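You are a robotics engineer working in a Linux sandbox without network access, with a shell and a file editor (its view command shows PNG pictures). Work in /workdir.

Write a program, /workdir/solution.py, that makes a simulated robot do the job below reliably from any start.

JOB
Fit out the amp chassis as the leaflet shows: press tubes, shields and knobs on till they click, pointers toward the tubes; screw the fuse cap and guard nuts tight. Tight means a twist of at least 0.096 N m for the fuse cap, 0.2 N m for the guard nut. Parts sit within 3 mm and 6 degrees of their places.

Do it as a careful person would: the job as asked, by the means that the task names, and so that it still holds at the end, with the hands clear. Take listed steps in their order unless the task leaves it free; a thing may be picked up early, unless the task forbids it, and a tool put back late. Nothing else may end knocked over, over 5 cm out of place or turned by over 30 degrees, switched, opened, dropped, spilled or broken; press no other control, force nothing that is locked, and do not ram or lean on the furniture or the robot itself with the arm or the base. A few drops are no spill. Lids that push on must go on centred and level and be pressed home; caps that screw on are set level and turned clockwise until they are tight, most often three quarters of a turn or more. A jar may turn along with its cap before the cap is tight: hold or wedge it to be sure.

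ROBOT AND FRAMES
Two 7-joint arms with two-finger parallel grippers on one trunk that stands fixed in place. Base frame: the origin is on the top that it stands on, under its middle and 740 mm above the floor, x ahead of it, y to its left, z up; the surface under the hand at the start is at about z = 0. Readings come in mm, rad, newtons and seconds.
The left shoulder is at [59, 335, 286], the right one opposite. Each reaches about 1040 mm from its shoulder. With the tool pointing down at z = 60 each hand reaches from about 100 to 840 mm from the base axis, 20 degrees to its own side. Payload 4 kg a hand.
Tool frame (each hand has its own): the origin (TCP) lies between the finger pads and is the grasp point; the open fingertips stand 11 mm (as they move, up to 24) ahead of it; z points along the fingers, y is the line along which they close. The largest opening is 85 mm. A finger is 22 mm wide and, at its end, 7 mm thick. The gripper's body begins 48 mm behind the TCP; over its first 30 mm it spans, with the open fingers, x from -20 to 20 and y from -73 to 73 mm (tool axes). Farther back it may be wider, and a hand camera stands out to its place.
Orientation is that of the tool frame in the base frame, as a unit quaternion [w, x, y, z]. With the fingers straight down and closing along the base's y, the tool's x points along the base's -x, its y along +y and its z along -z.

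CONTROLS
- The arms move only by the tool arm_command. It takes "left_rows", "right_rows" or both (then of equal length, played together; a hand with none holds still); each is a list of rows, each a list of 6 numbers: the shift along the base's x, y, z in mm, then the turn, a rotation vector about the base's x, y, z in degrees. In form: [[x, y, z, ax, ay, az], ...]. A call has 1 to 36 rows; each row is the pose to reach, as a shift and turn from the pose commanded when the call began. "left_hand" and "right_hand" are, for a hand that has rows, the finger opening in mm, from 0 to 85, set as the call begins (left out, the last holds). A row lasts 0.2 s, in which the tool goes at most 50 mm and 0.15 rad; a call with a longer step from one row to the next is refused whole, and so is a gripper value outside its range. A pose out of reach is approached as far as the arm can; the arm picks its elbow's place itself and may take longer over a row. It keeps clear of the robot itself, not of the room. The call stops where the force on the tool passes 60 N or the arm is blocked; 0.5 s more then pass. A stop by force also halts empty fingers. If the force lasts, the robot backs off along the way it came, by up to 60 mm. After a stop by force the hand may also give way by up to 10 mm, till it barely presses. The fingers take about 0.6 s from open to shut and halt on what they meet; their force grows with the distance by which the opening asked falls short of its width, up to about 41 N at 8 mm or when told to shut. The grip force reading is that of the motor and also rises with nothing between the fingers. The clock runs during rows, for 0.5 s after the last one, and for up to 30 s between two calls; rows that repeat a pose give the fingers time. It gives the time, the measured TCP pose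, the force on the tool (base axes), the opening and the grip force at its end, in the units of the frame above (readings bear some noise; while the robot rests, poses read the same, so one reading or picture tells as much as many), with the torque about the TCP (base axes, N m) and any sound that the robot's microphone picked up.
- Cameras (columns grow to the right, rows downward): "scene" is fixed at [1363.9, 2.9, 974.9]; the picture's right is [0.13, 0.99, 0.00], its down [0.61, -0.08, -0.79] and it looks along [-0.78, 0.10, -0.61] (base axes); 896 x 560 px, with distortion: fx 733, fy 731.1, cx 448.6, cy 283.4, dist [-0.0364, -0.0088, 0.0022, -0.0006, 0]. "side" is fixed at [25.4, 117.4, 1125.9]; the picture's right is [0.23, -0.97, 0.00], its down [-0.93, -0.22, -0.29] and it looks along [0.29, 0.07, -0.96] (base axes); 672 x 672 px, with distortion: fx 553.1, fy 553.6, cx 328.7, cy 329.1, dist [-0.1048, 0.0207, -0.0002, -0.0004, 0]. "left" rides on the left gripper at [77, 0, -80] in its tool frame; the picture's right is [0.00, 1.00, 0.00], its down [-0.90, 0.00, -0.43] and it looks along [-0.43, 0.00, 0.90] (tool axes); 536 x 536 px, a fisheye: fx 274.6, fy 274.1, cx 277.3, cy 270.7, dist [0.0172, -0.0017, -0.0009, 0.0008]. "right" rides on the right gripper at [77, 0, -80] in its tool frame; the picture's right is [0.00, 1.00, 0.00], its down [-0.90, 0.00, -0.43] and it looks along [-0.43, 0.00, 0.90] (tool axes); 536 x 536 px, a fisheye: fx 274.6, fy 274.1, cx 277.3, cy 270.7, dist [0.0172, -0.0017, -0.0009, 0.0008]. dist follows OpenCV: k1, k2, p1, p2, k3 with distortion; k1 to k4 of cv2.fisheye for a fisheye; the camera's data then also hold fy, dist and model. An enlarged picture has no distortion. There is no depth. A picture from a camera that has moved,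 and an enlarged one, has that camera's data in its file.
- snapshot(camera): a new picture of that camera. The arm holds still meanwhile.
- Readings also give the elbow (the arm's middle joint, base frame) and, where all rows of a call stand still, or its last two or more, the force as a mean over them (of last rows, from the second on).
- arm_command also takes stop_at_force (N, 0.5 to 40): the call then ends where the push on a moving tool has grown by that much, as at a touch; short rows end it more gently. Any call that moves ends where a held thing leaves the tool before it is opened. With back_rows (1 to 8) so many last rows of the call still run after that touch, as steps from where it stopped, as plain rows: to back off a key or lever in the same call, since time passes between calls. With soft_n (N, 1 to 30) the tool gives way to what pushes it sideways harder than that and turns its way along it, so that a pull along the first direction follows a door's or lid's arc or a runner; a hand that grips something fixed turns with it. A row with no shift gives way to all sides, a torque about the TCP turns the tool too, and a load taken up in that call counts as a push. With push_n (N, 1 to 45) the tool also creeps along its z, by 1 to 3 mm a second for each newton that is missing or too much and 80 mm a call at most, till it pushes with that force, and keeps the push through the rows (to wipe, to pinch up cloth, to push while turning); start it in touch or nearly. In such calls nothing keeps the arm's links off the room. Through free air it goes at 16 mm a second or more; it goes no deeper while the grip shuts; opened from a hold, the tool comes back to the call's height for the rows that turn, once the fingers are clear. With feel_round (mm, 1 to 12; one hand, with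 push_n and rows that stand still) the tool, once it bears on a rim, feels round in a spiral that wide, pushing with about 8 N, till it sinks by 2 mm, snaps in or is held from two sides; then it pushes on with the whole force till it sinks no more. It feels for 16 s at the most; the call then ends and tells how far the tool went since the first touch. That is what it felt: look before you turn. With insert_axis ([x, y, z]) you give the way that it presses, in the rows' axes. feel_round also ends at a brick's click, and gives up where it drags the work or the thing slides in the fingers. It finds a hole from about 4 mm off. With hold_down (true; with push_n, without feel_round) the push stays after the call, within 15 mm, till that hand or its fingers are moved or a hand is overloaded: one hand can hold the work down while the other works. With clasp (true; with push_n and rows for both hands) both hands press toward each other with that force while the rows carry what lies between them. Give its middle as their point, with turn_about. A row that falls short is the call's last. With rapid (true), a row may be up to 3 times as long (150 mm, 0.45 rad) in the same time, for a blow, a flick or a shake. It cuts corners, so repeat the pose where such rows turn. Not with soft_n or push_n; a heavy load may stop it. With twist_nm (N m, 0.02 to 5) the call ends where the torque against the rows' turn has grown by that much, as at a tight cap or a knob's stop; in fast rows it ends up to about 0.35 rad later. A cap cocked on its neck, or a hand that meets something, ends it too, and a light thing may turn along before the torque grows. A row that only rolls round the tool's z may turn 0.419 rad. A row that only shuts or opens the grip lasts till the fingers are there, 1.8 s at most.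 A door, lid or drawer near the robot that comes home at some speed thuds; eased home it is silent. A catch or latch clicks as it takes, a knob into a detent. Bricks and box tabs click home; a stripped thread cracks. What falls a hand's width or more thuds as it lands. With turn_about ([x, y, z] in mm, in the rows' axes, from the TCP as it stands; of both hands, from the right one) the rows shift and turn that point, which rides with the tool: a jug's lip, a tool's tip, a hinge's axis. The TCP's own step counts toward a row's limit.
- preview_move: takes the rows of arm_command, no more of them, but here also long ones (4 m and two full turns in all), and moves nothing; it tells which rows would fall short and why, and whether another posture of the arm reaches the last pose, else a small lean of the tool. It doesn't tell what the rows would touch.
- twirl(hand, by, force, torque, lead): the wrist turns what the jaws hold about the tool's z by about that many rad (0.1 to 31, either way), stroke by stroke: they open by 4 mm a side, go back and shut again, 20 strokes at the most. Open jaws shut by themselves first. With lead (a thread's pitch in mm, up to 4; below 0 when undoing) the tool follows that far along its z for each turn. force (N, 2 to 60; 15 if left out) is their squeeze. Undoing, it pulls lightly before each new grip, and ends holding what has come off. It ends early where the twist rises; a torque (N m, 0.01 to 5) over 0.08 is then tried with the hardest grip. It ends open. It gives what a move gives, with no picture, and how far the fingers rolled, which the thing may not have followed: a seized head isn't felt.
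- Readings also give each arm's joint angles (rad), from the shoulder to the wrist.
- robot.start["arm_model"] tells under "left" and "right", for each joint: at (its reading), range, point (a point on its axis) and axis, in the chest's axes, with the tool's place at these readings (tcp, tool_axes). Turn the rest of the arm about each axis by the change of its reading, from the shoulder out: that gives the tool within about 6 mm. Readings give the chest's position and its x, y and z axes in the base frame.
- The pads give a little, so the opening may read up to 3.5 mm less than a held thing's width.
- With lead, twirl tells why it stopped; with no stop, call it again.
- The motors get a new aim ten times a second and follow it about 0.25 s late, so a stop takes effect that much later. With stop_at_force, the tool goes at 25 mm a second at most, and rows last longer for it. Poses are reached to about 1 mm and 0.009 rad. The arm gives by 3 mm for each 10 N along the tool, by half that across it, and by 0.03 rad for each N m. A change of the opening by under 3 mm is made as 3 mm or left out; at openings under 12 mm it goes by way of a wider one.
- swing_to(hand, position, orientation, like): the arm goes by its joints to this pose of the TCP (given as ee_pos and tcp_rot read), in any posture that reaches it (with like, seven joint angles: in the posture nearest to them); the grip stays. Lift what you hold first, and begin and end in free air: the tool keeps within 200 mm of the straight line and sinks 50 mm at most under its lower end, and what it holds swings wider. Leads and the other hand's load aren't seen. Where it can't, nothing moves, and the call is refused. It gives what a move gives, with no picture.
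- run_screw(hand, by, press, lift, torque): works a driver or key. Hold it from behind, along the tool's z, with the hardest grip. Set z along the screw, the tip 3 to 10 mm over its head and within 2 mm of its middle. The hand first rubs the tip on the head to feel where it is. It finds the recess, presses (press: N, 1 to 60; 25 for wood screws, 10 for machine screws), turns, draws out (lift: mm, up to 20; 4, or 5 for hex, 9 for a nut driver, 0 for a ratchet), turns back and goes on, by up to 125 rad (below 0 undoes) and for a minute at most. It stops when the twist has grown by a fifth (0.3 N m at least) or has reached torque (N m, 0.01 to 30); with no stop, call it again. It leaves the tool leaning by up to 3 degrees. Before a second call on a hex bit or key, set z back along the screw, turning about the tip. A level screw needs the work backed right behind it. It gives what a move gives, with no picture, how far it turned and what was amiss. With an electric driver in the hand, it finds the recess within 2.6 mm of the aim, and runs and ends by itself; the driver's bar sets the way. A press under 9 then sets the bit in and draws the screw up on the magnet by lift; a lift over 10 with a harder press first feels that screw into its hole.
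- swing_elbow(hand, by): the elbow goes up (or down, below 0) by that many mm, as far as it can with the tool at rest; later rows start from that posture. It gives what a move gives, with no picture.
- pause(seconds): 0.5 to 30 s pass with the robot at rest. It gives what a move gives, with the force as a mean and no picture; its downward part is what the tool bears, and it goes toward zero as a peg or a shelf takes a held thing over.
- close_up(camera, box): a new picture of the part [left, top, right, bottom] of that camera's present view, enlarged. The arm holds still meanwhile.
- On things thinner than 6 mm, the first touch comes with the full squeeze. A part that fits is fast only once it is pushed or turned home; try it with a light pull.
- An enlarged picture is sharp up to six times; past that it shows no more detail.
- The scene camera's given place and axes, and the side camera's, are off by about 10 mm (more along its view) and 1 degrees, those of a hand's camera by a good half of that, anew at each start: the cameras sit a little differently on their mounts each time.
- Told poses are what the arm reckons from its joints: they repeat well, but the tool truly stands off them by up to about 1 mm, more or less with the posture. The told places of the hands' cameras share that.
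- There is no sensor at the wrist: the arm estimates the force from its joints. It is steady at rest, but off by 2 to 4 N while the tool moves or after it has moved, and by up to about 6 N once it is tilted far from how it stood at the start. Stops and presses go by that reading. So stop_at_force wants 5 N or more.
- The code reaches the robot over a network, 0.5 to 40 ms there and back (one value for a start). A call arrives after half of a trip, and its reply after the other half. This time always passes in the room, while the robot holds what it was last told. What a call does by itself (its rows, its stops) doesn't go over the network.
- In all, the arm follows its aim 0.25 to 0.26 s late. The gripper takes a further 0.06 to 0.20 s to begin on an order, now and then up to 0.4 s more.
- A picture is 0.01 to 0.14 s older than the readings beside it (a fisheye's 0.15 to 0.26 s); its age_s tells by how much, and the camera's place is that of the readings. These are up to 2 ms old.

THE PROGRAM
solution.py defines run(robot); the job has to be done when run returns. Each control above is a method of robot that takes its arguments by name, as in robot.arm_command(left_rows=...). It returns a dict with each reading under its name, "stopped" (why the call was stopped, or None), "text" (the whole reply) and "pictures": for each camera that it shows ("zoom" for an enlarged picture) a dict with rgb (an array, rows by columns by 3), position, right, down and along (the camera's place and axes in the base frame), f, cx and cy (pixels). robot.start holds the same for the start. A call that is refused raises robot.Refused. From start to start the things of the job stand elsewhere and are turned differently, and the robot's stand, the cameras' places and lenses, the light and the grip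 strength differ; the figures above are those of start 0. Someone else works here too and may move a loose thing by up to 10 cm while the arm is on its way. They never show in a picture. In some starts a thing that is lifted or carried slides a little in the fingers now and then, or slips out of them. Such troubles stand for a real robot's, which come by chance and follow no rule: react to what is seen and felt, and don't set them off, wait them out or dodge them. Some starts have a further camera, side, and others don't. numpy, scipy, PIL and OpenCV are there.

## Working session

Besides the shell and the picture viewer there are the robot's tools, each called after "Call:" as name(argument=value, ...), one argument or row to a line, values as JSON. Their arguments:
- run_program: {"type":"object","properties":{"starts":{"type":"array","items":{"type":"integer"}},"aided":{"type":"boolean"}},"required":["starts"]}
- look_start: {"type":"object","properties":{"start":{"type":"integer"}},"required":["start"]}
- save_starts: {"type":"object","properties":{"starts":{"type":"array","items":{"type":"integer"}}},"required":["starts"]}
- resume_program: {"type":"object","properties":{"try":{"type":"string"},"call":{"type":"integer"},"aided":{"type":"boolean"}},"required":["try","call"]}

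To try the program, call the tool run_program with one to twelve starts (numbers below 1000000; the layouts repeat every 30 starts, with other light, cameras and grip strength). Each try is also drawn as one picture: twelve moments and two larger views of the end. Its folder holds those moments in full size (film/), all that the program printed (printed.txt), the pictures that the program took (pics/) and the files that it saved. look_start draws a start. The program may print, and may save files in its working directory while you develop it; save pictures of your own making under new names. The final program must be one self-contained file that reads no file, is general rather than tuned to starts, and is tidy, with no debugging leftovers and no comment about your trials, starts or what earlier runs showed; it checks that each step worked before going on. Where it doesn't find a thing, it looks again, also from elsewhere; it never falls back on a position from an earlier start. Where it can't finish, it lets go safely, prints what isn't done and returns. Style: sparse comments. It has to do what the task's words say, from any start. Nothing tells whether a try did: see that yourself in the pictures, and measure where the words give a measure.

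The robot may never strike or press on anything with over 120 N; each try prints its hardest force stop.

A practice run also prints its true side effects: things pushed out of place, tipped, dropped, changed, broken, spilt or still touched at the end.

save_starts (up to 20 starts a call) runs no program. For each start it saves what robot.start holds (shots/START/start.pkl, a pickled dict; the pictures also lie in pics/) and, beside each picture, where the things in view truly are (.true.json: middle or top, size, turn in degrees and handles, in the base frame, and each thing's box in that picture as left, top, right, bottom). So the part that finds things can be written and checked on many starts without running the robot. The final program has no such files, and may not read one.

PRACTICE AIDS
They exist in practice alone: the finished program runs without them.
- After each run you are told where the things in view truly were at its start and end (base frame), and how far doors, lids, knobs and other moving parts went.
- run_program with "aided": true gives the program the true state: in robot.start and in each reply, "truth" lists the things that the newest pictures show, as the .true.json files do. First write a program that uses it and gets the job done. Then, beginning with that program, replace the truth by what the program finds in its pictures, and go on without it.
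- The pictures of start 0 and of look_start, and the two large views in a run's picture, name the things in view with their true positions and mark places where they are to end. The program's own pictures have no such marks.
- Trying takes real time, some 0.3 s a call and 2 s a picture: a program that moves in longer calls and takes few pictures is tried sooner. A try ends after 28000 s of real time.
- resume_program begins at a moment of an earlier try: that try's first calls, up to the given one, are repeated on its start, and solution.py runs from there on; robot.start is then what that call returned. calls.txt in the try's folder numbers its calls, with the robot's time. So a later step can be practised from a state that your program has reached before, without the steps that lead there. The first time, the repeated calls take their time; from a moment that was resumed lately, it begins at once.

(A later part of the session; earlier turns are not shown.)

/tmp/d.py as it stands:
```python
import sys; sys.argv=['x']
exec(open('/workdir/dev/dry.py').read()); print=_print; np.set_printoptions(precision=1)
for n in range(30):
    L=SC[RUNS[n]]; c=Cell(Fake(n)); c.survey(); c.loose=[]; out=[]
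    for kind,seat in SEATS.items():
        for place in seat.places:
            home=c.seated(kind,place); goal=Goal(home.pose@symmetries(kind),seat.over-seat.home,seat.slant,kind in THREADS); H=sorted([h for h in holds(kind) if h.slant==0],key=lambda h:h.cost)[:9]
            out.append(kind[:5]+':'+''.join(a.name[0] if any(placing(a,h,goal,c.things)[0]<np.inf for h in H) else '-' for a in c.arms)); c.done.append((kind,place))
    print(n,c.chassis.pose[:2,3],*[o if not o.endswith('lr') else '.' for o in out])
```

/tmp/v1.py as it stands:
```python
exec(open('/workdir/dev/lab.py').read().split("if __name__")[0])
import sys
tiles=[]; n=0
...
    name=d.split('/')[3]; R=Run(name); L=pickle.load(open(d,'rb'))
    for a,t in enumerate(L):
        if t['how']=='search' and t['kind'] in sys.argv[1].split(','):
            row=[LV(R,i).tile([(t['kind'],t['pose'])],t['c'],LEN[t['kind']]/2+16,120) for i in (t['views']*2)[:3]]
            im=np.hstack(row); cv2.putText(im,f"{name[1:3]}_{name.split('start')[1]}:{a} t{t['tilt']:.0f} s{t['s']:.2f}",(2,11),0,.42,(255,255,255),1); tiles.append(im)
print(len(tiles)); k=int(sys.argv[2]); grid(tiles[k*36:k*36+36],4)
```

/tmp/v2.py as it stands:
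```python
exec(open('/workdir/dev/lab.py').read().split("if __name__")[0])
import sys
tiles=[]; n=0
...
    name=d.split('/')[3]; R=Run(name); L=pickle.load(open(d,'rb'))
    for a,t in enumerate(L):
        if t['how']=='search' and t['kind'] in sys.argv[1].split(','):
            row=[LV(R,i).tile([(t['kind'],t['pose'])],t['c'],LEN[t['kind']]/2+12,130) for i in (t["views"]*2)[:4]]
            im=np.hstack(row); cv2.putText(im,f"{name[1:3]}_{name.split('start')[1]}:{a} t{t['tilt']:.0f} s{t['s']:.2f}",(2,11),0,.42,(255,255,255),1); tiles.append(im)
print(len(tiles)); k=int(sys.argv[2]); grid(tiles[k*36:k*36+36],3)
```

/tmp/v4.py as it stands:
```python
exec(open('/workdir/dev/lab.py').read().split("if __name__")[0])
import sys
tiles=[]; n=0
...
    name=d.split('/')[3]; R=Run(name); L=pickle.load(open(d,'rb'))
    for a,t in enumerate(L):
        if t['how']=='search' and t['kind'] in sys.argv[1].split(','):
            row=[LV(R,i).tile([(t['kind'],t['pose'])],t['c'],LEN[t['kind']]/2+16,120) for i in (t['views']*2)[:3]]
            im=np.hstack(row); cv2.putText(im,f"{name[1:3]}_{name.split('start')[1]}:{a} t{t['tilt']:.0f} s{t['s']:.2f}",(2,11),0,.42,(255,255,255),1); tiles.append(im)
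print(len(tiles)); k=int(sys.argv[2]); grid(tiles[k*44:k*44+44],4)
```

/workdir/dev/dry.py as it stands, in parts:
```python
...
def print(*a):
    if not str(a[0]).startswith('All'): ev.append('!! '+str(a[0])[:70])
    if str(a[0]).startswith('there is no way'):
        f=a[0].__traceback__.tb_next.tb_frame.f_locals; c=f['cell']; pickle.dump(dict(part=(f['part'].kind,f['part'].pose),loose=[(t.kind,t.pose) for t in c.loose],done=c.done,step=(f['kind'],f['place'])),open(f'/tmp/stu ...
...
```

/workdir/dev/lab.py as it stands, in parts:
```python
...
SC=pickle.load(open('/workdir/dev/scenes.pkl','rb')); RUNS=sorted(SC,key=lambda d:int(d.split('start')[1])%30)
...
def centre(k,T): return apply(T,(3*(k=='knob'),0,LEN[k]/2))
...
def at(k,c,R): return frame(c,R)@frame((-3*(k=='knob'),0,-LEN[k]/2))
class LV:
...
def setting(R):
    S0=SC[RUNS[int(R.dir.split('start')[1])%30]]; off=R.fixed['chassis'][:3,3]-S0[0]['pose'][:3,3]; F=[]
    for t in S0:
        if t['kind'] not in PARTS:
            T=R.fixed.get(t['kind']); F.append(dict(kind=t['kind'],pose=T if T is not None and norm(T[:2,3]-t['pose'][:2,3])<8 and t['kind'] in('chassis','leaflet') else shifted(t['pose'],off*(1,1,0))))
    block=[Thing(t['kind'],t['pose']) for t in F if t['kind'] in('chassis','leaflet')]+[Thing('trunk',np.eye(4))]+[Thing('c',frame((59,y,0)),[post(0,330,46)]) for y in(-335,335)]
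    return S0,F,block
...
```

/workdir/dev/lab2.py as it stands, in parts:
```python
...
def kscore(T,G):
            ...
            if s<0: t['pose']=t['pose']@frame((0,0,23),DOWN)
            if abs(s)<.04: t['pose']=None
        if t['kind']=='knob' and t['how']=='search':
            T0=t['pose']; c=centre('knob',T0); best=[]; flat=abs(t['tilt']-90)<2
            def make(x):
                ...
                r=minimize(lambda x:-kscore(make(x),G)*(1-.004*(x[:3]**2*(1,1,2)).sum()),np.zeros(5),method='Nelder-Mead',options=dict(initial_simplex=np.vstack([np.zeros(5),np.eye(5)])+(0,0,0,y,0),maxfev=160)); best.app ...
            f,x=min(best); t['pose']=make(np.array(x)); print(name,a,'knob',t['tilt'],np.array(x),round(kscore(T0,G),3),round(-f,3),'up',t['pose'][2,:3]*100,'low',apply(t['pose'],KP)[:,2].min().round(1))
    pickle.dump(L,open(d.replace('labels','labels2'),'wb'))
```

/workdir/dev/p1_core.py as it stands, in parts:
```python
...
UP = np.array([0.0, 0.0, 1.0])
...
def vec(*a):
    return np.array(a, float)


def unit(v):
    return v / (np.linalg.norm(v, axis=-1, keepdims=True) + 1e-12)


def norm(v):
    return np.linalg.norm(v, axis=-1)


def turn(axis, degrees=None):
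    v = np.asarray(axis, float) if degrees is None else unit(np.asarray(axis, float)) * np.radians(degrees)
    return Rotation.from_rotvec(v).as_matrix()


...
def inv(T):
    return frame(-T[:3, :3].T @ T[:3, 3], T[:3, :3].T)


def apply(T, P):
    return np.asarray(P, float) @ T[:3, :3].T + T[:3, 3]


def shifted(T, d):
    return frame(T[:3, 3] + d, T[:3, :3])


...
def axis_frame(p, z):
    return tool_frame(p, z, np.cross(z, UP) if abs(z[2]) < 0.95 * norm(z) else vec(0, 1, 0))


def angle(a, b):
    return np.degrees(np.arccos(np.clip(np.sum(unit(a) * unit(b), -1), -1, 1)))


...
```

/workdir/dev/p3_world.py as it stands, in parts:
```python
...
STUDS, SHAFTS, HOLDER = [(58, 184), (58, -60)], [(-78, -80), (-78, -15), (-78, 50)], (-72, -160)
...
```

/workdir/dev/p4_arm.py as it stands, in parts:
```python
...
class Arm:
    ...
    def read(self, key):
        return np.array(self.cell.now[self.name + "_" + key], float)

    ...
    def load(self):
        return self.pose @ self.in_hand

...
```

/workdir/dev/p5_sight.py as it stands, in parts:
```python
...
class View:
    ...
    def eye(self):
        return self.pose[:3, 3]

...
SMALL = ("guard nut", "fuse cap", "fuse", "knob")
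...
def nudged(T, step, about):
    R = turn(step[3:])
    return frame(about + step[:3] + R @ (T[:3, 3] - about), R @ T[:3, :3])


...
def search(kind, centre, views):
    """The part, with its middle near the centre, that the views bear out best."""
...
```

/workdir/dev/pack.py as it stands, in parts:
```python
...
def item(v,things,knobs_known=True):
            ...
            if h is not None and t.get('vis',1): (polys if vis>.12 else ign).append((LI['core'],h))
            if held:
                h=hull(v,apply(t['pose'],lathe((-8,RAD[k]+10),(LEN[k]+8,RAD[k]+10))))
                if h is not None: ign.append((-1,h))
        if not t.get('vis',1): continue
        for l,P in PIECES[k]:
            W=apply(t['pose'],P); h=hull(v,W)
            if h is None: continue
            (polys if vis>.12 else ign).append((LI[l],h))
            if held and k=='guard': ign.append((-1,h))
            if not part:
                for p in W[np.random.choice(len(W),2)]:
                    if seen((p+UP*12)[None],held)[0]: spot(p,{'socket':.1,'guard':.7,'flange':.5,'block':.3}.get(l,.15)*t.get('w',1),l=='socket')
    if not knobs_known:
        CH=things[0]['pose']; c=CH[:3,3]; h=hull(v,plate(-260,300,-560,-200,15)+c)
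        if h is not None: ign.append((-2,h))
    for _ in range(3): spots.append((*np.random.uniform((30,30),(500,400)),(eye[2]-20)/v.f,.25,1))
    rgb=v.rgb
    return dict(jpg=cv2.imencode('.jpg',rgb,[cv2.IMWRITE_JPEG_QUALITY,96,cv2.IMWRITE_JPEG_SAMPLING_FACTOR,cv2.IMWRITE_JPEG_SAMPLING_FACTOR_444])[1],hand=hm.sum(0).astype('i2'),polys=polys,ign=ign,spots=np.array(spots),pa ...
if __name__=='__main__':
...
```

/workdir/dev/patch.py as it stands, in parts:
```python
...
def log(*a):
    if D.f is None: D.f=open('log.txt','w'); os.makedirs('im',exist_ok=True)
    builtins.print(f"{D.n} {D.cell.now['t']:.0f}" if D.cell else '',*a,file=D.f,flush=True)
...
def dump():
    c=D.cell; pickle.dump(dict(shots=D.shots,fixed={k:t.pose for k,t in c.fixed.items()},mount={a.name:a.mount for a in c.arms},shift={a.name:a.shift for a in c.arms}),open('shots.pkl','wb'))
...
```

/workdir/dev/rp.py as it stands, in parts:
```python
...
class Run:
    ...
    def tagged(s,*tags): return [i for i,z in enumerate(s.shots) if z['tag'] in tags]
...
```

View /workdir/view/a.png

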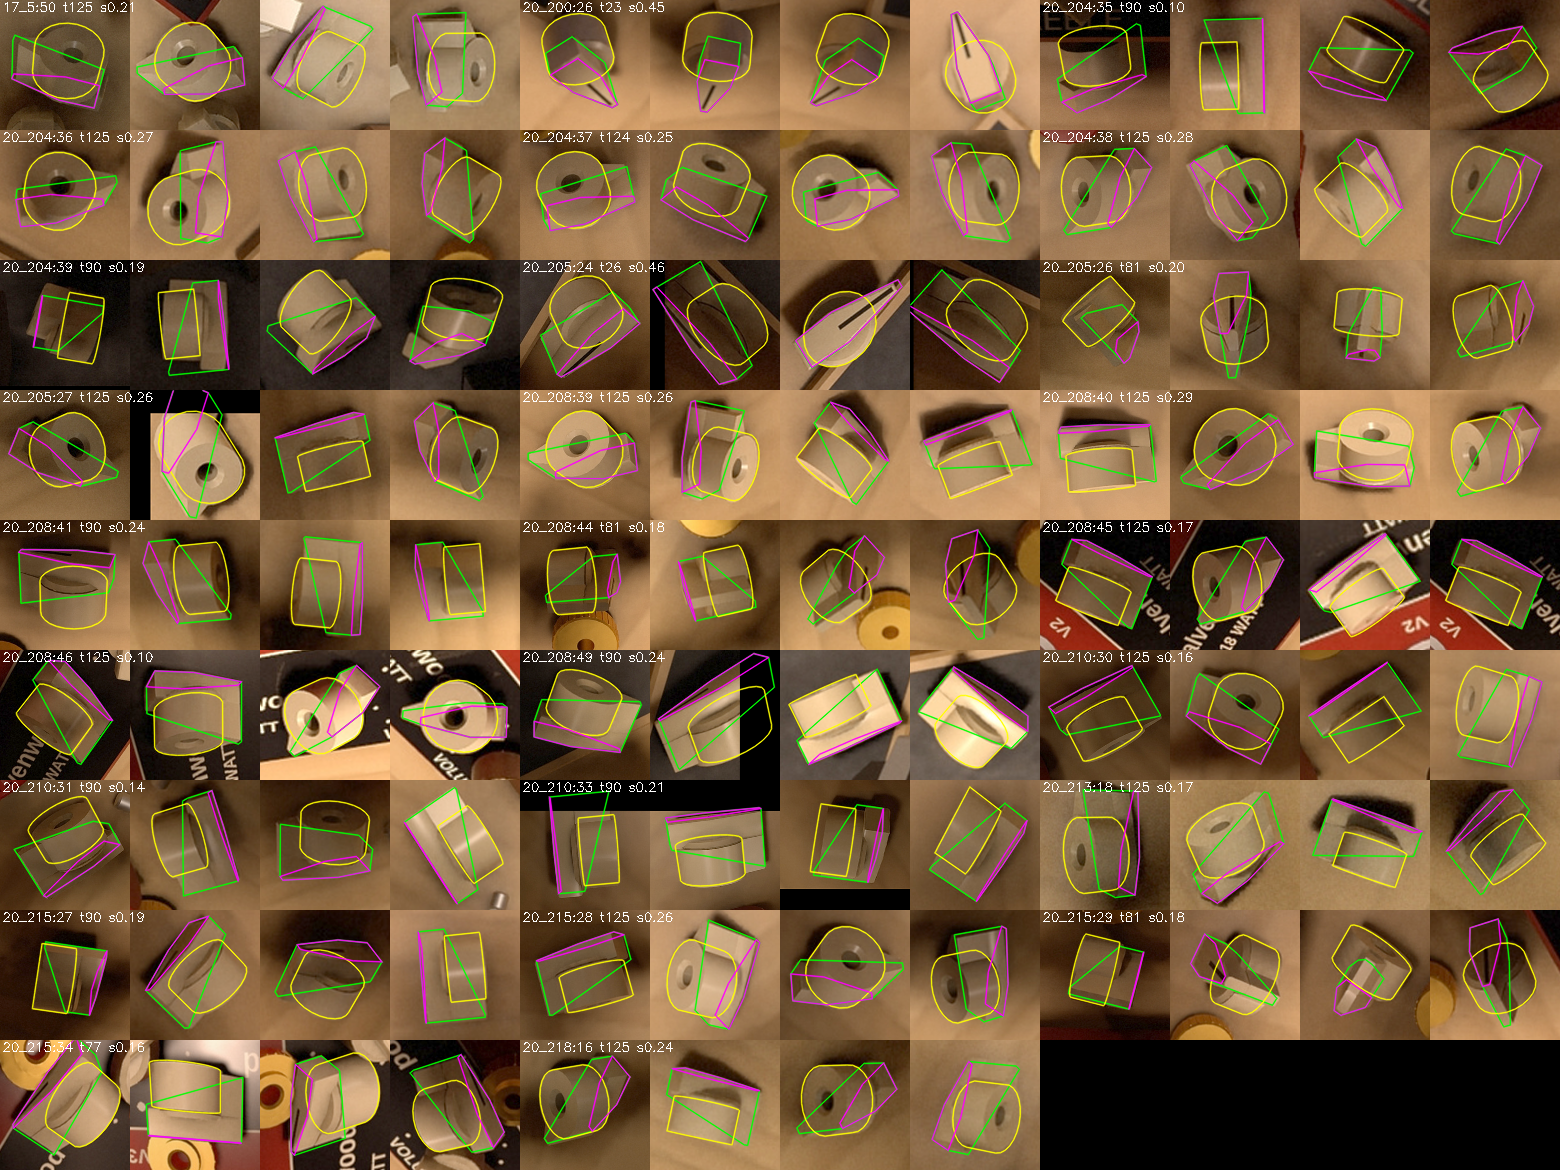

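```bash
cd /workdir/dev; python3 - <<'E'
s=open('lab2.py').read()
a=s.index("            T0=t['pose']; c=centre"); b=s.index("            f,x=min(best)")
s=s[:a]+'''            T0=t['pose']; c=t['c']; best=[]; up={90:(-.553,.833,0),125:(-.2,.795,-.574),124:(-.2,.795,-.574),81:(.988,0,.156)}.get(t['tilt']); S=[T0]
            if up:
                S=[at('knob',c,turn(UP,y)@axis_frame(UP,unit(vec(*up)*(1,sg,1)))[:3,:3].T) for y in range(0,360,6) for sg in(1,-1)]
                if t['tilt']>100: S=[T for T in S if angle(T[:3,0],T0[:3,0])<40]
                S=sorted(S,key=lambda T:-kscore(T,G))[:5]
            for T1 in S:
                make=lambda x:nudged(T1,np.r_[x[:3],0,0,x[3]/20],c)
                r=minimize(lambda x:-kscore(make(x),G)*(1-.004*(x[:3]**2*(1,1,2)).sum()),np.zeros(4),method='Nelder-Mead',options=dict(initial_simplex=np.vstack([np.zeros(4),np.eye(4)]),maxfev=120)); best.append((r.fun,tuple(r.x),make(r.x)))
'''+s[b:].replace("f,x=min(best); t['pose']=make(np.array(x))","f,x,t['pose']=min(best,key=lambda b:b[0])")
s=s.replace("if abs(s)<.04: t['pose']=None","if abs(s)<.04 and t['how']=='search': t['pose']=None")
open('lab2.py','w').write(s)
E
python3 lab2.py | grep knob | cut -c1-110; sed -i "s/if t\['how'\]=='search' and/if t['how']=='search' and t['pose'] is not None and/" /tmp/v?.py; python3 - <<'E'
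s=open('/tmp/v2.py').read().replace("t['kind'] in sys.argv[1].split(',')","t['kind'] in sys.argv[1].split(',') and abs(t['tilt']-90)<2")
open('/tmp/v5.py','w').write(s)
E
python3 /tmp/v5.py "knob,fuse cap" 0
```

```text
017_start5 50 knob 125 [-2.  -0.8 -0.4  0.6] 0.248 0.308 up [-20.  -79.4 -57.4] low -0.3
020_start200 26 knob 23 [ 0.2  0.1 -0.8  0.6] 0.313 0.329 up [-39.   -2.2  92.1] low -3.3
020_start204 35 knob 90 [ 0.8  0.4  0.4 -3.6] 0.242 0.329 up [-55.3  83.3   0. ] low 0.3
020_start204 36 knob 125 [ 0.  -0.   0.3 -0.5] 0.319 0.331 up [-20.   79.4 -57.4] low -0.1
020_start204 37 knob 124 [ 0.1 -0.9 -0.3 -1. ] 0.3 0.304 up [-20.   79.4 -57.4] low 0.3
020_start204 38 knob 125 [ 0.1  1.1 -0.1 -1.1] 0.24 0.292 up [-20.  -79.4 -57.4] low -0.5
020_start204 39 knob 90 [-0.7 -1.8  0.1 -0.8] 0.294 0.452 up [-55.3  83.3   0. ] low 8.0
020_start205 24 knob 26 [-0.2 -0.6 -0.1  0.2] 0.38 0.409 up [  7.5 -43.2  89.9] low 0.4
020_start205 26 knob 81 [-0.4 -0.3 -0.8  2.9] 0.239 0.289 up [98.8  0.  15.6] low -0.5
020_start205 27 knob 125 [-0.7  0.   0.1 -4.9] 0.326 0.369 up [-20.   79.4 -57.4] low 0.2
020_start208 39 knob 125 [ 0.7 -0.7  0.3  0.6] 0.316 0.345 up [-20.  -79.4 -57.4] low 0.0
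020_start208 40 knob 125 [ 0.6 -0.9  0.2  1.3] 0.298 0.371 up [-20.  -79.4 -57.4] low -0.0
020_start208 41 knob 90 [-1.1  0.4 -0.8  1.3] 0.283 0.295 up [-55.3  83.3   0. ] low 0.2
020_start208 44 knob 81 [-0.6 -0.1 -0.4 -0.9] 0.273 0.346 up [98.8  0.  15.6] low -0.5
020_start208 45 knob 125 [ 0.3  0.2  0.9 -5.2] 0.601 0.671 up [-20.  -79.4 -57.4] low 54.6
020_start208 46 knob 125 [-0.5 -0.7  0.3 -2.7] 0.494 0.672 up [-20.  -79.4 -57.4] low 54.1
020_start208 49 knob 90 [-0.4  0.9 -0.1  3.5] 0.395 0.405 up [-55.3  83.3   0. ] low 9.0
020_start210 30 knob 125 [ 0.6  0.2 -0.1  0.8] 0.299 0.32 up [-20.  -79.4 -57.4] low 0.1
020_start210 31 knob 90 [ 0.4  0.9 -1.2  1. ] 0.311 0.261 up [-55.3  83.3   0. ] low 2.3
020_start210 33 knob 90 [ 0.1 -0.1 -0.4  1.8] 0.224 0.231 up [-55.3 -83.3   0. ] low 1.1
020_start213 18 knob 125 [-0.1 -0.1 -0.1  0.8] 0.268 0.336 up [-20.   79.4 -57.4] low -0.7
020_start215 27 knob 90 [-2.6 -1.1 -0.7  0. ] 0.312 0.325 up [-55.3 -83.3   0. ] low 2.4
020_start215 28 knob 125 [ 0.1 -0.1  0.6  4. ] 0.315 0.33 up [-20.   79.4 -57.4] low 0.3
020_start215 29 knob 81 [ 0.3  0.3  0.1 -3.7] 0.341 0.35 up [98.8  0.  15.6] low 0.1
020_start215 34 knob 77 [-0.1  0.1  0.5  2.1] 0.463 0.549 up [-22.1  94.9  22.5] low 54.5
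020_start218 16 knob 125 [ 1.5  0.1  0.8 -2. ] 0.284 0.346 up [-20.  -79.4 -57.4] low 1.1
25
```

View /workdir/view/a.png

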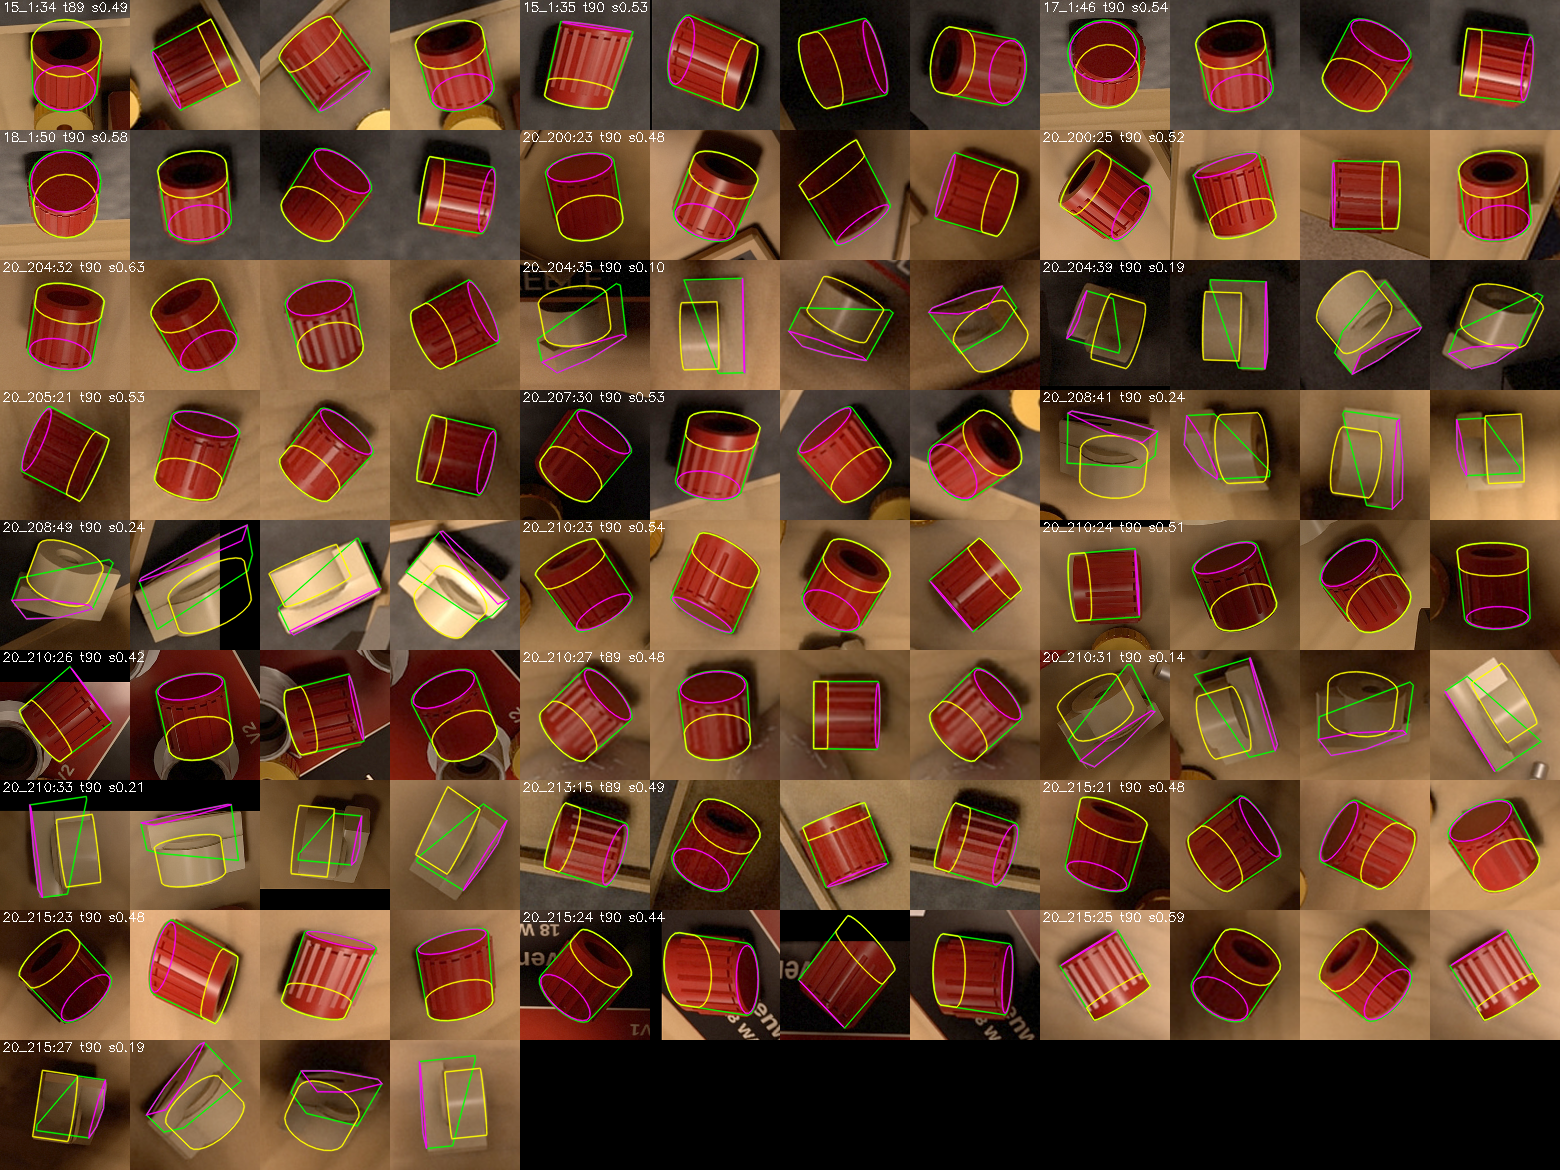

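```bash
cd /workdir/dev; python3 - <<'E'
s=open('lab2.py').read()
s=s.replace("                if t['tilt']>100:","                if t['tilt']==90: S=[at('knob',c,turn(UP,y)@axis_frame(UP,vec(x,sg*np.sqrt(1-x*x),0))[:3,:3].T) for y in range(0,360,6) for sg in(1,-1) for x in(-.553,-.35,-.2,0,.2,.54)]\n                if t['tilt']>100:")
open('lab2.py','w').write(s)
E
python3 lab2.py | grep "knob 90" | cut -c1-110; sed -e 's/+16,120)/+10,110)/' -e 's/k\*36:k\*36+36\],4/k*52:k*52+52],4/' /tmp/v1.py > /tmp/v4.py; python3 /tmp/v4.py "shield,preamp tube,power tube,rectifier,fuse" 0; (python3 syn.py 1; python3 syn.py 2) > /tmp/syn.out 2>&1 &
```

```text
020_start204 35 knob 90 [0.8 0.4 0.4 2.7] 0.242 0.329 up [-55.3  83.3   0. ] low 0.3
020_start204 39 knob 90 [-0.7 -1.8  0.1 -0.8] 0.294 0.452 up [-55.3  83.3   0. ] low 8.0
020_start208 41 knob 90 [-1.   0.   0.6 -0.1] 0.283 0.333 up [-20.  98.   0.] low 0.6
020_start208 49 knob 90 [-0.1  1.2  1.  -0.4] 0.395 0.504 up [-20.  98.   0.] low 9.0
020_start210 31 knob 90 [-0.1 -0.1 -0.5  1.4] 0.311 0.329 up [ 54.  -84.2   0. ] low -0.3
020_start210 33 knob 90 [-0.4 -0.6 -0.  -1.2] 0.224 0.296 up [-20. -98.   0.] low 0.4
020_start215 27 knob 90 [ 1.1 -0.7  0.6 -2.1] 0.312 0.36 up [54.  84.2  0. ] low 0.3
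59
```

View /workdir/view/a.png

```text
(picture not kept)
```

```bash
cd /workdir/dev; cat /tmp/syn.out; ps aux | grep -E "python" | grep -v grep | cut -c1-150; ls -la ../sprites*.pkl; ls ../runs/*/labels2.pkl | wc -l; cat d.py | cut -c1-260; grep -n '"knob"' p3_world.py | cut -c1-170
```

```text
-rw-r--r-- 1 agent agent 35795416 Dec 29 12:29 ../sprites1.pkl
-rw-r--r-- 1 agent agent 34906581 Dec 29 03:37 ../sprites2.pkl
30
import os; os.environ.setdefault('OPENBLAS_NUM_THREADS','1')
for _p in ('p1_core','old_p2_cam','p3_world'): exec(open(f'/workdir/dev/{_p}.py').read())
from scipy.optimize import least_squares
import pickle,sys,glob,time
sys.path.insert(0,'/workdir/dev')
from mont import mont
np.set_printoptions(precision=2,suppress=True,linewidth=170)
RUNS=sorted([d for d in glob.glob('/workdir/runs/01[123]_*') if not d.endswith(('start94','start101'))],key=lambda d:int(d.split('start')[1])%30)
def mkview(d,i,s,mount=MOUNT,load=True):
    v=View.__new__(View); v.tool=s['tool']; v.pose=v.tool@mount; v.f=s['f']; v.c=s['c']; v.s=s; v.i=i; v.path=f'{d}/im/{i}.png'
    v.rgb=cv2.imread(v.path)[...,::-1].copy() if load else np.zeros((536,1,3),'u1')
    return v
def views(d,cal=True,load=True):
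    S=pickle.load(open(d+'/shots.pkl','rb')); C=pickle.load(open(d+'/cal.pkl','rb')) if cal else None
    V=[mkview(d,i,s,C[s['hand']]['mount'] if cal else MOUNT,load) for i,s in enumerate(S)]
    if cal:
        for v in V: v.pose=C[v.s['hand']].get('world',np.eye(4))@v.pose
    return V
def nudge(T,x): return frame(T[:3,3]+x[:3],turn(np.asarray(x[3:6])/300)@T[:3,:3])
def ortho(v,T,xr,yr,s,grid=0,gamma=1.0,lab=2):
    a=np.arange(xr[0],xr[1],1/s); b=np.arange(yr[0],yr[1],1/s)
    P=T[:3,3]+a[None,:,None]*T[:3,0]+b[:,None,None]*T[:3,1]
    uv=v.project(P); im=pixels(v.rgb,uv)*v.inside(uv,0)[...,None]
    im=(255*(im/255.)**gamma).astype(np.uint8)[...,::-1].copy()
    return gridded(im,xr,yr,s,grid,lab)
def gridded(im,xr,yr,s,grid,lab=2):
    if grid:
        ov=im.copy(); h,w=im.shape[:2]
        for g in range(int(np.ceil(xr[0]/grid))*grid,int(xr[1]),grid):
            x=int(round((g-xr[0])*s)); cv2.line(ov,(x,0),(x,h),(255,255,0) if g%(5*grid)==0 else (0,255,0),1)
            if g%(lab*grid)==0: cv2.putText(im,str(g),(x+1,h-3),0,.38,(255,255,255),1)
        for g in range(int(np.ceil(yr[0]/grid))*grid,int(yr[1]),grid):
            y=int(round((g-yr[0])*s)); cv2.line(ov,(0,y),(w,y),(255,255,0) if g%(5*grid)==0 else (0,255,0),1)
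            if g%(lab*grid)==0: cv2.putText(im,str(g),(1,y-2),0,.38,(255,255,255),1)
        im=cv2.addWeighted(im,.8,ov,.2,0)
    return im
41:    "knob": [post(0, 12.5, 11.5), box(-13, 6, -5.6, 5.6, 12, 21), box(6, 19, -3.5, 3.5, 1, 21)],
76:    "knob": [("knob", np.vstack([POINTER, POINTER[:4] - 9 * UP, POINTER[4:] - 20 * UP])), ("foot", lathe((0, 11.5), (12, 11.5))),
92:PARTS = {"power tube": 2, "rectifier": 1, "guard": 1, "guard nut": 2, "preamp tube": 3, "shield": 3, "fuse": 1, "fuse cap": 1, "knob": 3}
```

```bash
cd /workdir/dev; cat > /tmp/q.py <<'E'
exec(open('/workdir/dev/lab.py').read().split("if __name__")[0])
for d in sorted(glob.glob('/workdir/runs/*/labels2.pkl')):
    name=d.split('/')[3]; R=Run(name); print(name,len(R.shots),sum(bool(z['held']) for z in R.shots),dict(collections.Counter(z['tag'] for z in R.shots).most_common(6)),[k for k in R.shots[-1]['done'] if 'knob' in str(k)] if 'done' in R.shots[-1] else None)
S0=SC[RUNS[1]]
for t in S0: print({k:(v if k!='pose' else v is not None) for k,v in t.items()})
E
python3 /tmp/q.py | cut -c1-230
```

```text
015_start1 113 9 {'inspect': 48, 'sweep': 20, 'calibrate': 16, 'pick': 13, 'insert': 9, 'install': 4} []
015_start2 39 0 {'sweep': 20, 'calibrate': 16, 'survey': 3} []
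015_start4 43 0 {'sweep': 20, 'calibrate': 16, 'survey': 3, 'inspect': 3, 'pick': 1} []
015_start5 39 0 {'sweep': 20, 'calibrate': 16, 'survey': 3} []
017_start1 156 17 {'inspect': 63, 'sweep': 20, 'pick': 20, 'insert': 17, 'install': 17, 'calibrate': 16} [('knob', (-78, -80)), ('knob', (-78, -15))]
017_start10 453 6 {'sweep': 380, 'inspect': 33, 'calibrate': 16, 'pick': 9, 'insert': 6, 'install': 6} []
017_start2 195 12 {'inspect': 111, 'pick': 22, 'sweep': 20, 'calibrate': 16, 'insert': 12, 'install': 11} []
017_start3 142 8 {'inspect': 66, 'pick': 21, 'sweep': 20, 'calibrate': 16, 'insert': 8, 'install': 8} []
017_start4 189 17 {'inspect': 87, 'pick': 29, 'sweep': 20, 'insert': 17, 'install': 17, 'calibrate': 16} [('knob', (-78, -80)), ('knob', (-78, -15))]
017_start5 694 16 {'sweep': 540, 'inspect': 78, 'pick': 25, 'calibrate': 16, 'insert': 16, 'install': 16} [('knob', (-78, -80)), ('knob', (-78, -15))]
017_start6 628 14 {'sweep': 460, 'inspect': 100, 'pick': 21, 'calibrate': 16, 'insert': 14, 'install': 14} []
017_start7 522 6 {'sweep': 460, 'inspect': 24, 'calibrate': 16, 'pick': 7, 'insert': 6, 'install': 6} []
017_start8 184 11 {'inspect': 102, 'pick': 21, 'sweep': 20, 'calibrate': 16, 'insert': 11, 'install': 11} []
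017_start9 478 6 {'sweep': 420, 'inspect': 21, 'calibrate': 16, 'pick': 6, 'insert': 6, 'install': 6} []
018_start1 195 17 {'inspect': 87, 'sweep': 30, 'pick': 25, 'insert': 17, 'install': 17, 'calibrate': 16} [('knob', (-78, -80)), ('knob', (-78, -15))]
018_start7 194 16 {'inspect': 99, 'pick': 24, 'sweep': 20, 'calibrate': 16, 'insert': 16, 'install': 16} [('knob', (-78, -80)), ('knob', (-78, -15))]
018_start9 501 6 {'sweep': 436, 'inspect': 27, 'calibrate': 16, 'pick': 7, 'insert': 6, 'install': 6} []
019_start1 51 2 {'sweep': 20, 'calibrate': 16, 'inspect': 6, 'survey': 3, 'pick': 2, 'insert': 2} []
019_start7 51 2 {'sweep': 20, 'calibrate': 16, 'inspect': 6, 'survey': 3, 'pick': 2, 'insert': 2} []
019_start9 51 2 {'sweep': 20, 'calibrate': 16, 'inspect': 6, 'survey': 3, 'pick': 2, 'insert': 2} []
020_start200 120 0 {'run': 45, 'sweep': 20, 'calibrate': 16, 'blind': 13, 'knob_state': 12, 'inspect': 9} []
020_start202 108 0 {'run': 39, 'sweep': 20, 'calibrate': 16, 'knob_state': 12, 'blind': 10, 'inspect': 6} []
020_start204 176 0 {'run': 90, 'blind': 27, 'sweep': 20, 'calibrate': 16, 'knob_state': 12, 'inspect': 6} []
020_start205 133 0 {'run': 63, 'sweep': 20, 'calibrate': 16, 'knob_state': 12, 'blind': 11, 'inspect': 6} []
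020_start207 141 0 {'run': 72, 'sweep': 20, 'blind': 20, 'calibrate': 16, 'knob_state': 6, 'survey': 3} []
020_start208 213 0 {'run': 117, 'blind': 34, 'sweep': 20, 'calibrate': 16, 'knob_state': 12, 'inspect': 9} []
020_start210 149 0 {'run': 75, 'blind': 21, 'sweep': 20, 'calibrate': 16, 'inspect': 6, 'knob_state': 6} []
020_start213 73 0 {'sweep': 20, 'calibrate': 16, 'run': 12, 'inspect': 9, 'knob_state': 6, 'blind': 5} []
020_start215 149 0 {'run': 69, 'blind': 21, 'sweep': 20, 'calibrate': 16, 'knob_state': 12, 'inspect': 6} []
020_start218 65 0 {'sweep': 20, 'calibrate': 16, 'inspect': 9, 'knob_state': 6, 'run': 6, 'survey': 3} []
{'kind': 'chassis', 'pose': True}
{'kind': 'parts tray', 'pose': True}
{'kind': 'tube tray', 'pose': True}
{'kind': 'cable tray', 'pose': True}
{'kind': 'bin', 'pose': True}
{'kind': 'leaflet', 'pose': True}
{'kind': 'guard', 'pose': True, 'c': array([ 365., -482.,   66.]), 'tilt': 0, 'yaw': 0.0, 'span': (0, 79)}
{'kind': 'fuse', 'pose': True, 'c': array([ 395., -355.,   24.]), 'tilt': 0, 'yaw': -90.0, 'span': (0, 79)}
{'kind': 'rectifier', 'pose': True, 'c': array([392., 265.,  62.]), 'tilt': 0, 'yaw': -90.0, 'span': (0, 79)}
{'kind': 'power tube', 'pose': True, 'c': array([539., 303.,  16.]), 'tilt': 93, 'yaw': -33.0, 'span': (0, 79)}
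{'kind': 'power tube', 'pose': True, 'c': array([392., 200.,  57.]), 'tilt': 0, 'yaw': -90.0, 'span': (0, 79)}
{'kind': 'guard nut', 'pose': True, 'c': array([ 496., -363.,   15.]), 'tilt': 0, 'yaw': -104.0, 'span': (0, 79)}
{'kind': 'guard nut', 'pose': True, 'c': array([ 515., -409.,   12.]), 'tilt': 53, 'yaw': -56.0, 'span': (0, 79)}
{'kind': 'preamp tube', 'pose': True, 'c': array([325., 330.,  47.]), 'tilt': 0, 'yaw': -90.0, 'span': (0, 79)}
{'kind': 'preamp tube', 'pose': True, 'c': array([421., 381.,  10.]), 'tilt': 91, 'yaw': 82.0, 'span': (0, 79)}
{'kind': 'preamp tube', 'pose': True, 'c': array([269., 146.,  10.]), 'tilt': 89, 'yaw': -104.0, 'span': (0, 79)}
{'kind': 'shield', 'pose': True, 'c': array([271., 336.,  24.]), 'tilt': 90, 'yaw': -19.0, 'span': (0, 79)}
{'kind': 'shield', 'pose': True, 'c': array([165., 271.,  16.]), 'tilt': 90, 'yaw': -19.0, 'span': (0, 79)}
{'kind': 'shield', 'pose': True, 'c': array([181., 205.,  16.]), 'tilt': 90, 'yaw': -87.0, 'span': (0, 38)}
{'kind': 'fuse cap', 'pose': True, 'c': array([ 444., -303.,   12.]), 'tilt': 90, 'yaw': -179.0, 'span': (0, 79)}
{'kind': 'knob', 'pose': True, 'c': array([ 239., -345.,   19.]), 'tilt': 0, 'yaw': 66.0, 'span': (0, 79)}
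{'kind': 'shield', 'pose': True, 'c': array([ 93., 172.,  16.]), 'tilt': 90, 'yaw': -129.0, 'span': (38, 79)}
{'kind': 'knob', 'c': array([ 327.7, -381.5,   18.5]), 'span': (0, 79), 'pose': True, 'tilt': 0, 'yaw': np.float64(-19.744790555380504), 'est': True}
{'kind': 'knob', 'c': array([ 225.2, -413.4,   18.5]), 'span': (0, 79), 'pose': True, 'tilt': 0, 'yaw': np.float64(-193.48406997876623), 'est': True}
```

```bash
cd /workdir/dev; python3 - <<'E'
s=open('pack.py').read()
s=s.replace("""            (polys if vis>.12 else ign).append((LI[l],h))
""","""            cover=[v_ for p_,v_ in t.get('cover',[]) if l=='socket' and norm(P[:,:2].mean(0)-p_)<5]
            if 0 in cover: continue
            (polys if vis>.12 and not cover else ign).append((LI[l],h))
""")
s=s.replace("{'socket':.1,'guard':.7,'flange':.5,'block':.3}","{'socket':.1,'guard':.7,'flange':.5,'block':.3,'bin':.7}")
s=s.replace("cv2.IMWRITE_JPEG_QUALITY,96","cv2.IMWRITE_JPEG_QUALITY,95")
open('pack.py','w').write(s)
E
cat > packb.py <<'E'
# packb.py out RUNGLOB...: labelled runs -> training data
exec(open('/workdir/dev/lab.py').read().split("if __name__")[0])
def pixels(im,uv): return im[np.clip(uv[...,1],0,535).astype(int),np.clip(uv[...,0],0,535).astype(int)]
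exec('def hand_mask'+open('/workdir/dev/mos.py').read().split('def hand_mask')[1].split('def mosaic')[0])
exec(open('/workdir/dev/pack.py').read().split('\n',2)[2].split("if __name__")[0])
def things_at(R,S0,F,L,i,first):
    z=R.shots[i]; CH=F[0]['pose']; T=[dict(t) for t in L if t['span'][0]<=i<t['span'][1] and t['c'][2]>-20]; cover=[]
    if len(z['truth'])!=16: return None
    for t in T:
        if t['how']=='search' or t['kind'] in SMALL and t['tilt']>5: t['w']=2.5 if t['kind'] in SMALL else 1
        if t['pose'] is not None and t['s']<.12 and t['how']!='exact' and t['kind']!='knob': t['pose']=None
    tracked=[t['c'] for t in T if t['kind']=='knob']
    for t in S0:
        if t.get('est'): T.append(dict(kind='knob',pose=None,c=t['c'],r=28) if not t.get('good') or i>=first else dict(t,span=(0,1e9),pose=shifted(t['pose'],CH[:3,3]-S0[0]['pose'][:3,3])))
    if i>=first:
        for p in SHAFTS:
            c=apply(CH,(p[0]+3,p[1],69))
            if all(norm(c-k)>10 for k in tracked):
                T.append(dict(kind='knob',pose=at('knob',c,CH[:3,:3]),c=c,w=.5) if ('knob',p) in z['done'] else dict(kind='knob',pose=None,c=c,r=26))
                if ('knob',p) not in z['done']: cover.append((p,1))
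        T+=[dict(kind='knob',pose=None,c=centre(k,P),r=28) for k,P,_ in z['loose'] if k=='knob' and all(norm(centre(k,P)-c)>12 for c in tracked)]
    at_=lambda t:apply(inv(CH),t['c']); guard=any(t['kind']=='guard' and norm(at_(t)-(58,62,112))<12 for t in T)
    for t in T:
        k,p=t['kind'],at_(t)
        if k=='preamp tube' and any(u['kind']=='shield' and norm(u['c']-t['c'])<12 for u in T): t['vis']=0
        if k=='fuse' and any(u['kind']=='fuse cap' and norm(u['c']-t['c'])<16 and p[2]>60 for u in T): t['vis']=0
        if k in('power tube','rectifier') and guard and p[2]>90: t['vis']=.1
        if k!='guard' and t['pose'] is not None and 58<p[2]<115 and t['pose'][2,2]>.95:
            p=apply(inv(CH),t['pose'][:3,3])[:2]; t['w']=t.get('w',1)*(.6 if k in SMALL else .35)
            if k!='fuse': cover.append((p,0 if k in('knob','guard nut','fuse cap','shield') else 1))
    return [dict(F[0],cover=cover)]+F[1:]+T
if __name__=='__main__':
    out=[]; rng=np.random.default_rng(0)
    for d in sorted(d for g in sys.argv[2:] for d in glob.glob(f'/workdir/runs/{g}/labels2.pkl')):
        name=d.split('/')[3]; R=Run(name); S0,F,block=setting(R); L=pickle.load(open(d,'rb')); n=len(out)
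        m=re.search(r'^\d+ (\d+) == install knob',open(R.dir+'/log.txt').read(),re.M); sweeps=R.tagged('sweep'); skip=set(rng.permutation(sweeps[20:])[60:])
        first=len(R.shots) if not m else sum(z['t']<int(m[1]) for z in R.shots)
        if name[:3]=='020': first=40
        for i,z in enumerate(R.shots):
            if z['held'] or i in skip or z['hand']=='scene' or name=='020_start208' and z['t']>1991: continue
            if T:=things_at(R,S0,F,L,i,first): out.append(item(LV(R,i),T))
        print(name,len(out)-n,first,flush=True)
    pickle.dump(out,open('/workdir/'+sys.argv[1],'wb')); print(len(out))
E
(time python3 packb.py data_b.pkl '01[5-9]_*' '020_*') 2>&1 | tr '\n' ';' | cut -c1-900 & (time python3 pack.py) 2>&1 | tail -4; wait; ls -la ../*.pkl
```

```text
real	1m10.718s
user	0m50.855s
sys	0m2.562s
015_start1 104 113;015_start2 39 39;015_start4 43 43;015_start5 39 39;017_start1 139 138;017_start10 147 453;017_start2 183 195;017_start3 134 142;017_start4 172 135;017_start5 218 135;017_start6 234 628;017_start7 136 522;017_start8 173 184;017_start9 132 478;018_start1 178 153;018_start7 178 141;018_start9 139 501;019_start1 49 51;019_start7 49 51;019_start9 49 51;020_start200 120 40;020_start202 108 40;020_start204 176 40;020_start205 133 40;020_start207 141 40;020_start208 172 40;020_start210 149 40;020_start213 73 40;020_start215 149 40;020_start218 65 40;3821;;real	1m38.211s;user	1m16.146s;sys	0m2.232s;
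-rw-r--r-- 1 agent agent 239122950 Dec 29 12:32 ../data_a.pkl
-rw-r--r-- 1 agent agent 425928230 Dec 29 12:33 ../data_b.pkl
-rw-r--r-- 1 agent agent   1528470 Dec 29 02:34 ../net0.pkl
-rw-r--r-- 1 agent agent   1528470 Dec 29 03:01 ../net1.pkl
-rw-r--r-- 1 agent agent   1528762 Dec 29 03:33 ../net1b.pkl
-rw-r--r-- 1 agent agent   1528762 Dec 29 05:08 ../net2.pkl
-rw-r--r-- 1 agent agent  35795416 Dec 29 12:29 ../sprites1.pkl
-rw-r--r-- 1 agent agent  36156331 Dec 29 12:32 ../sprites2.pkl
```

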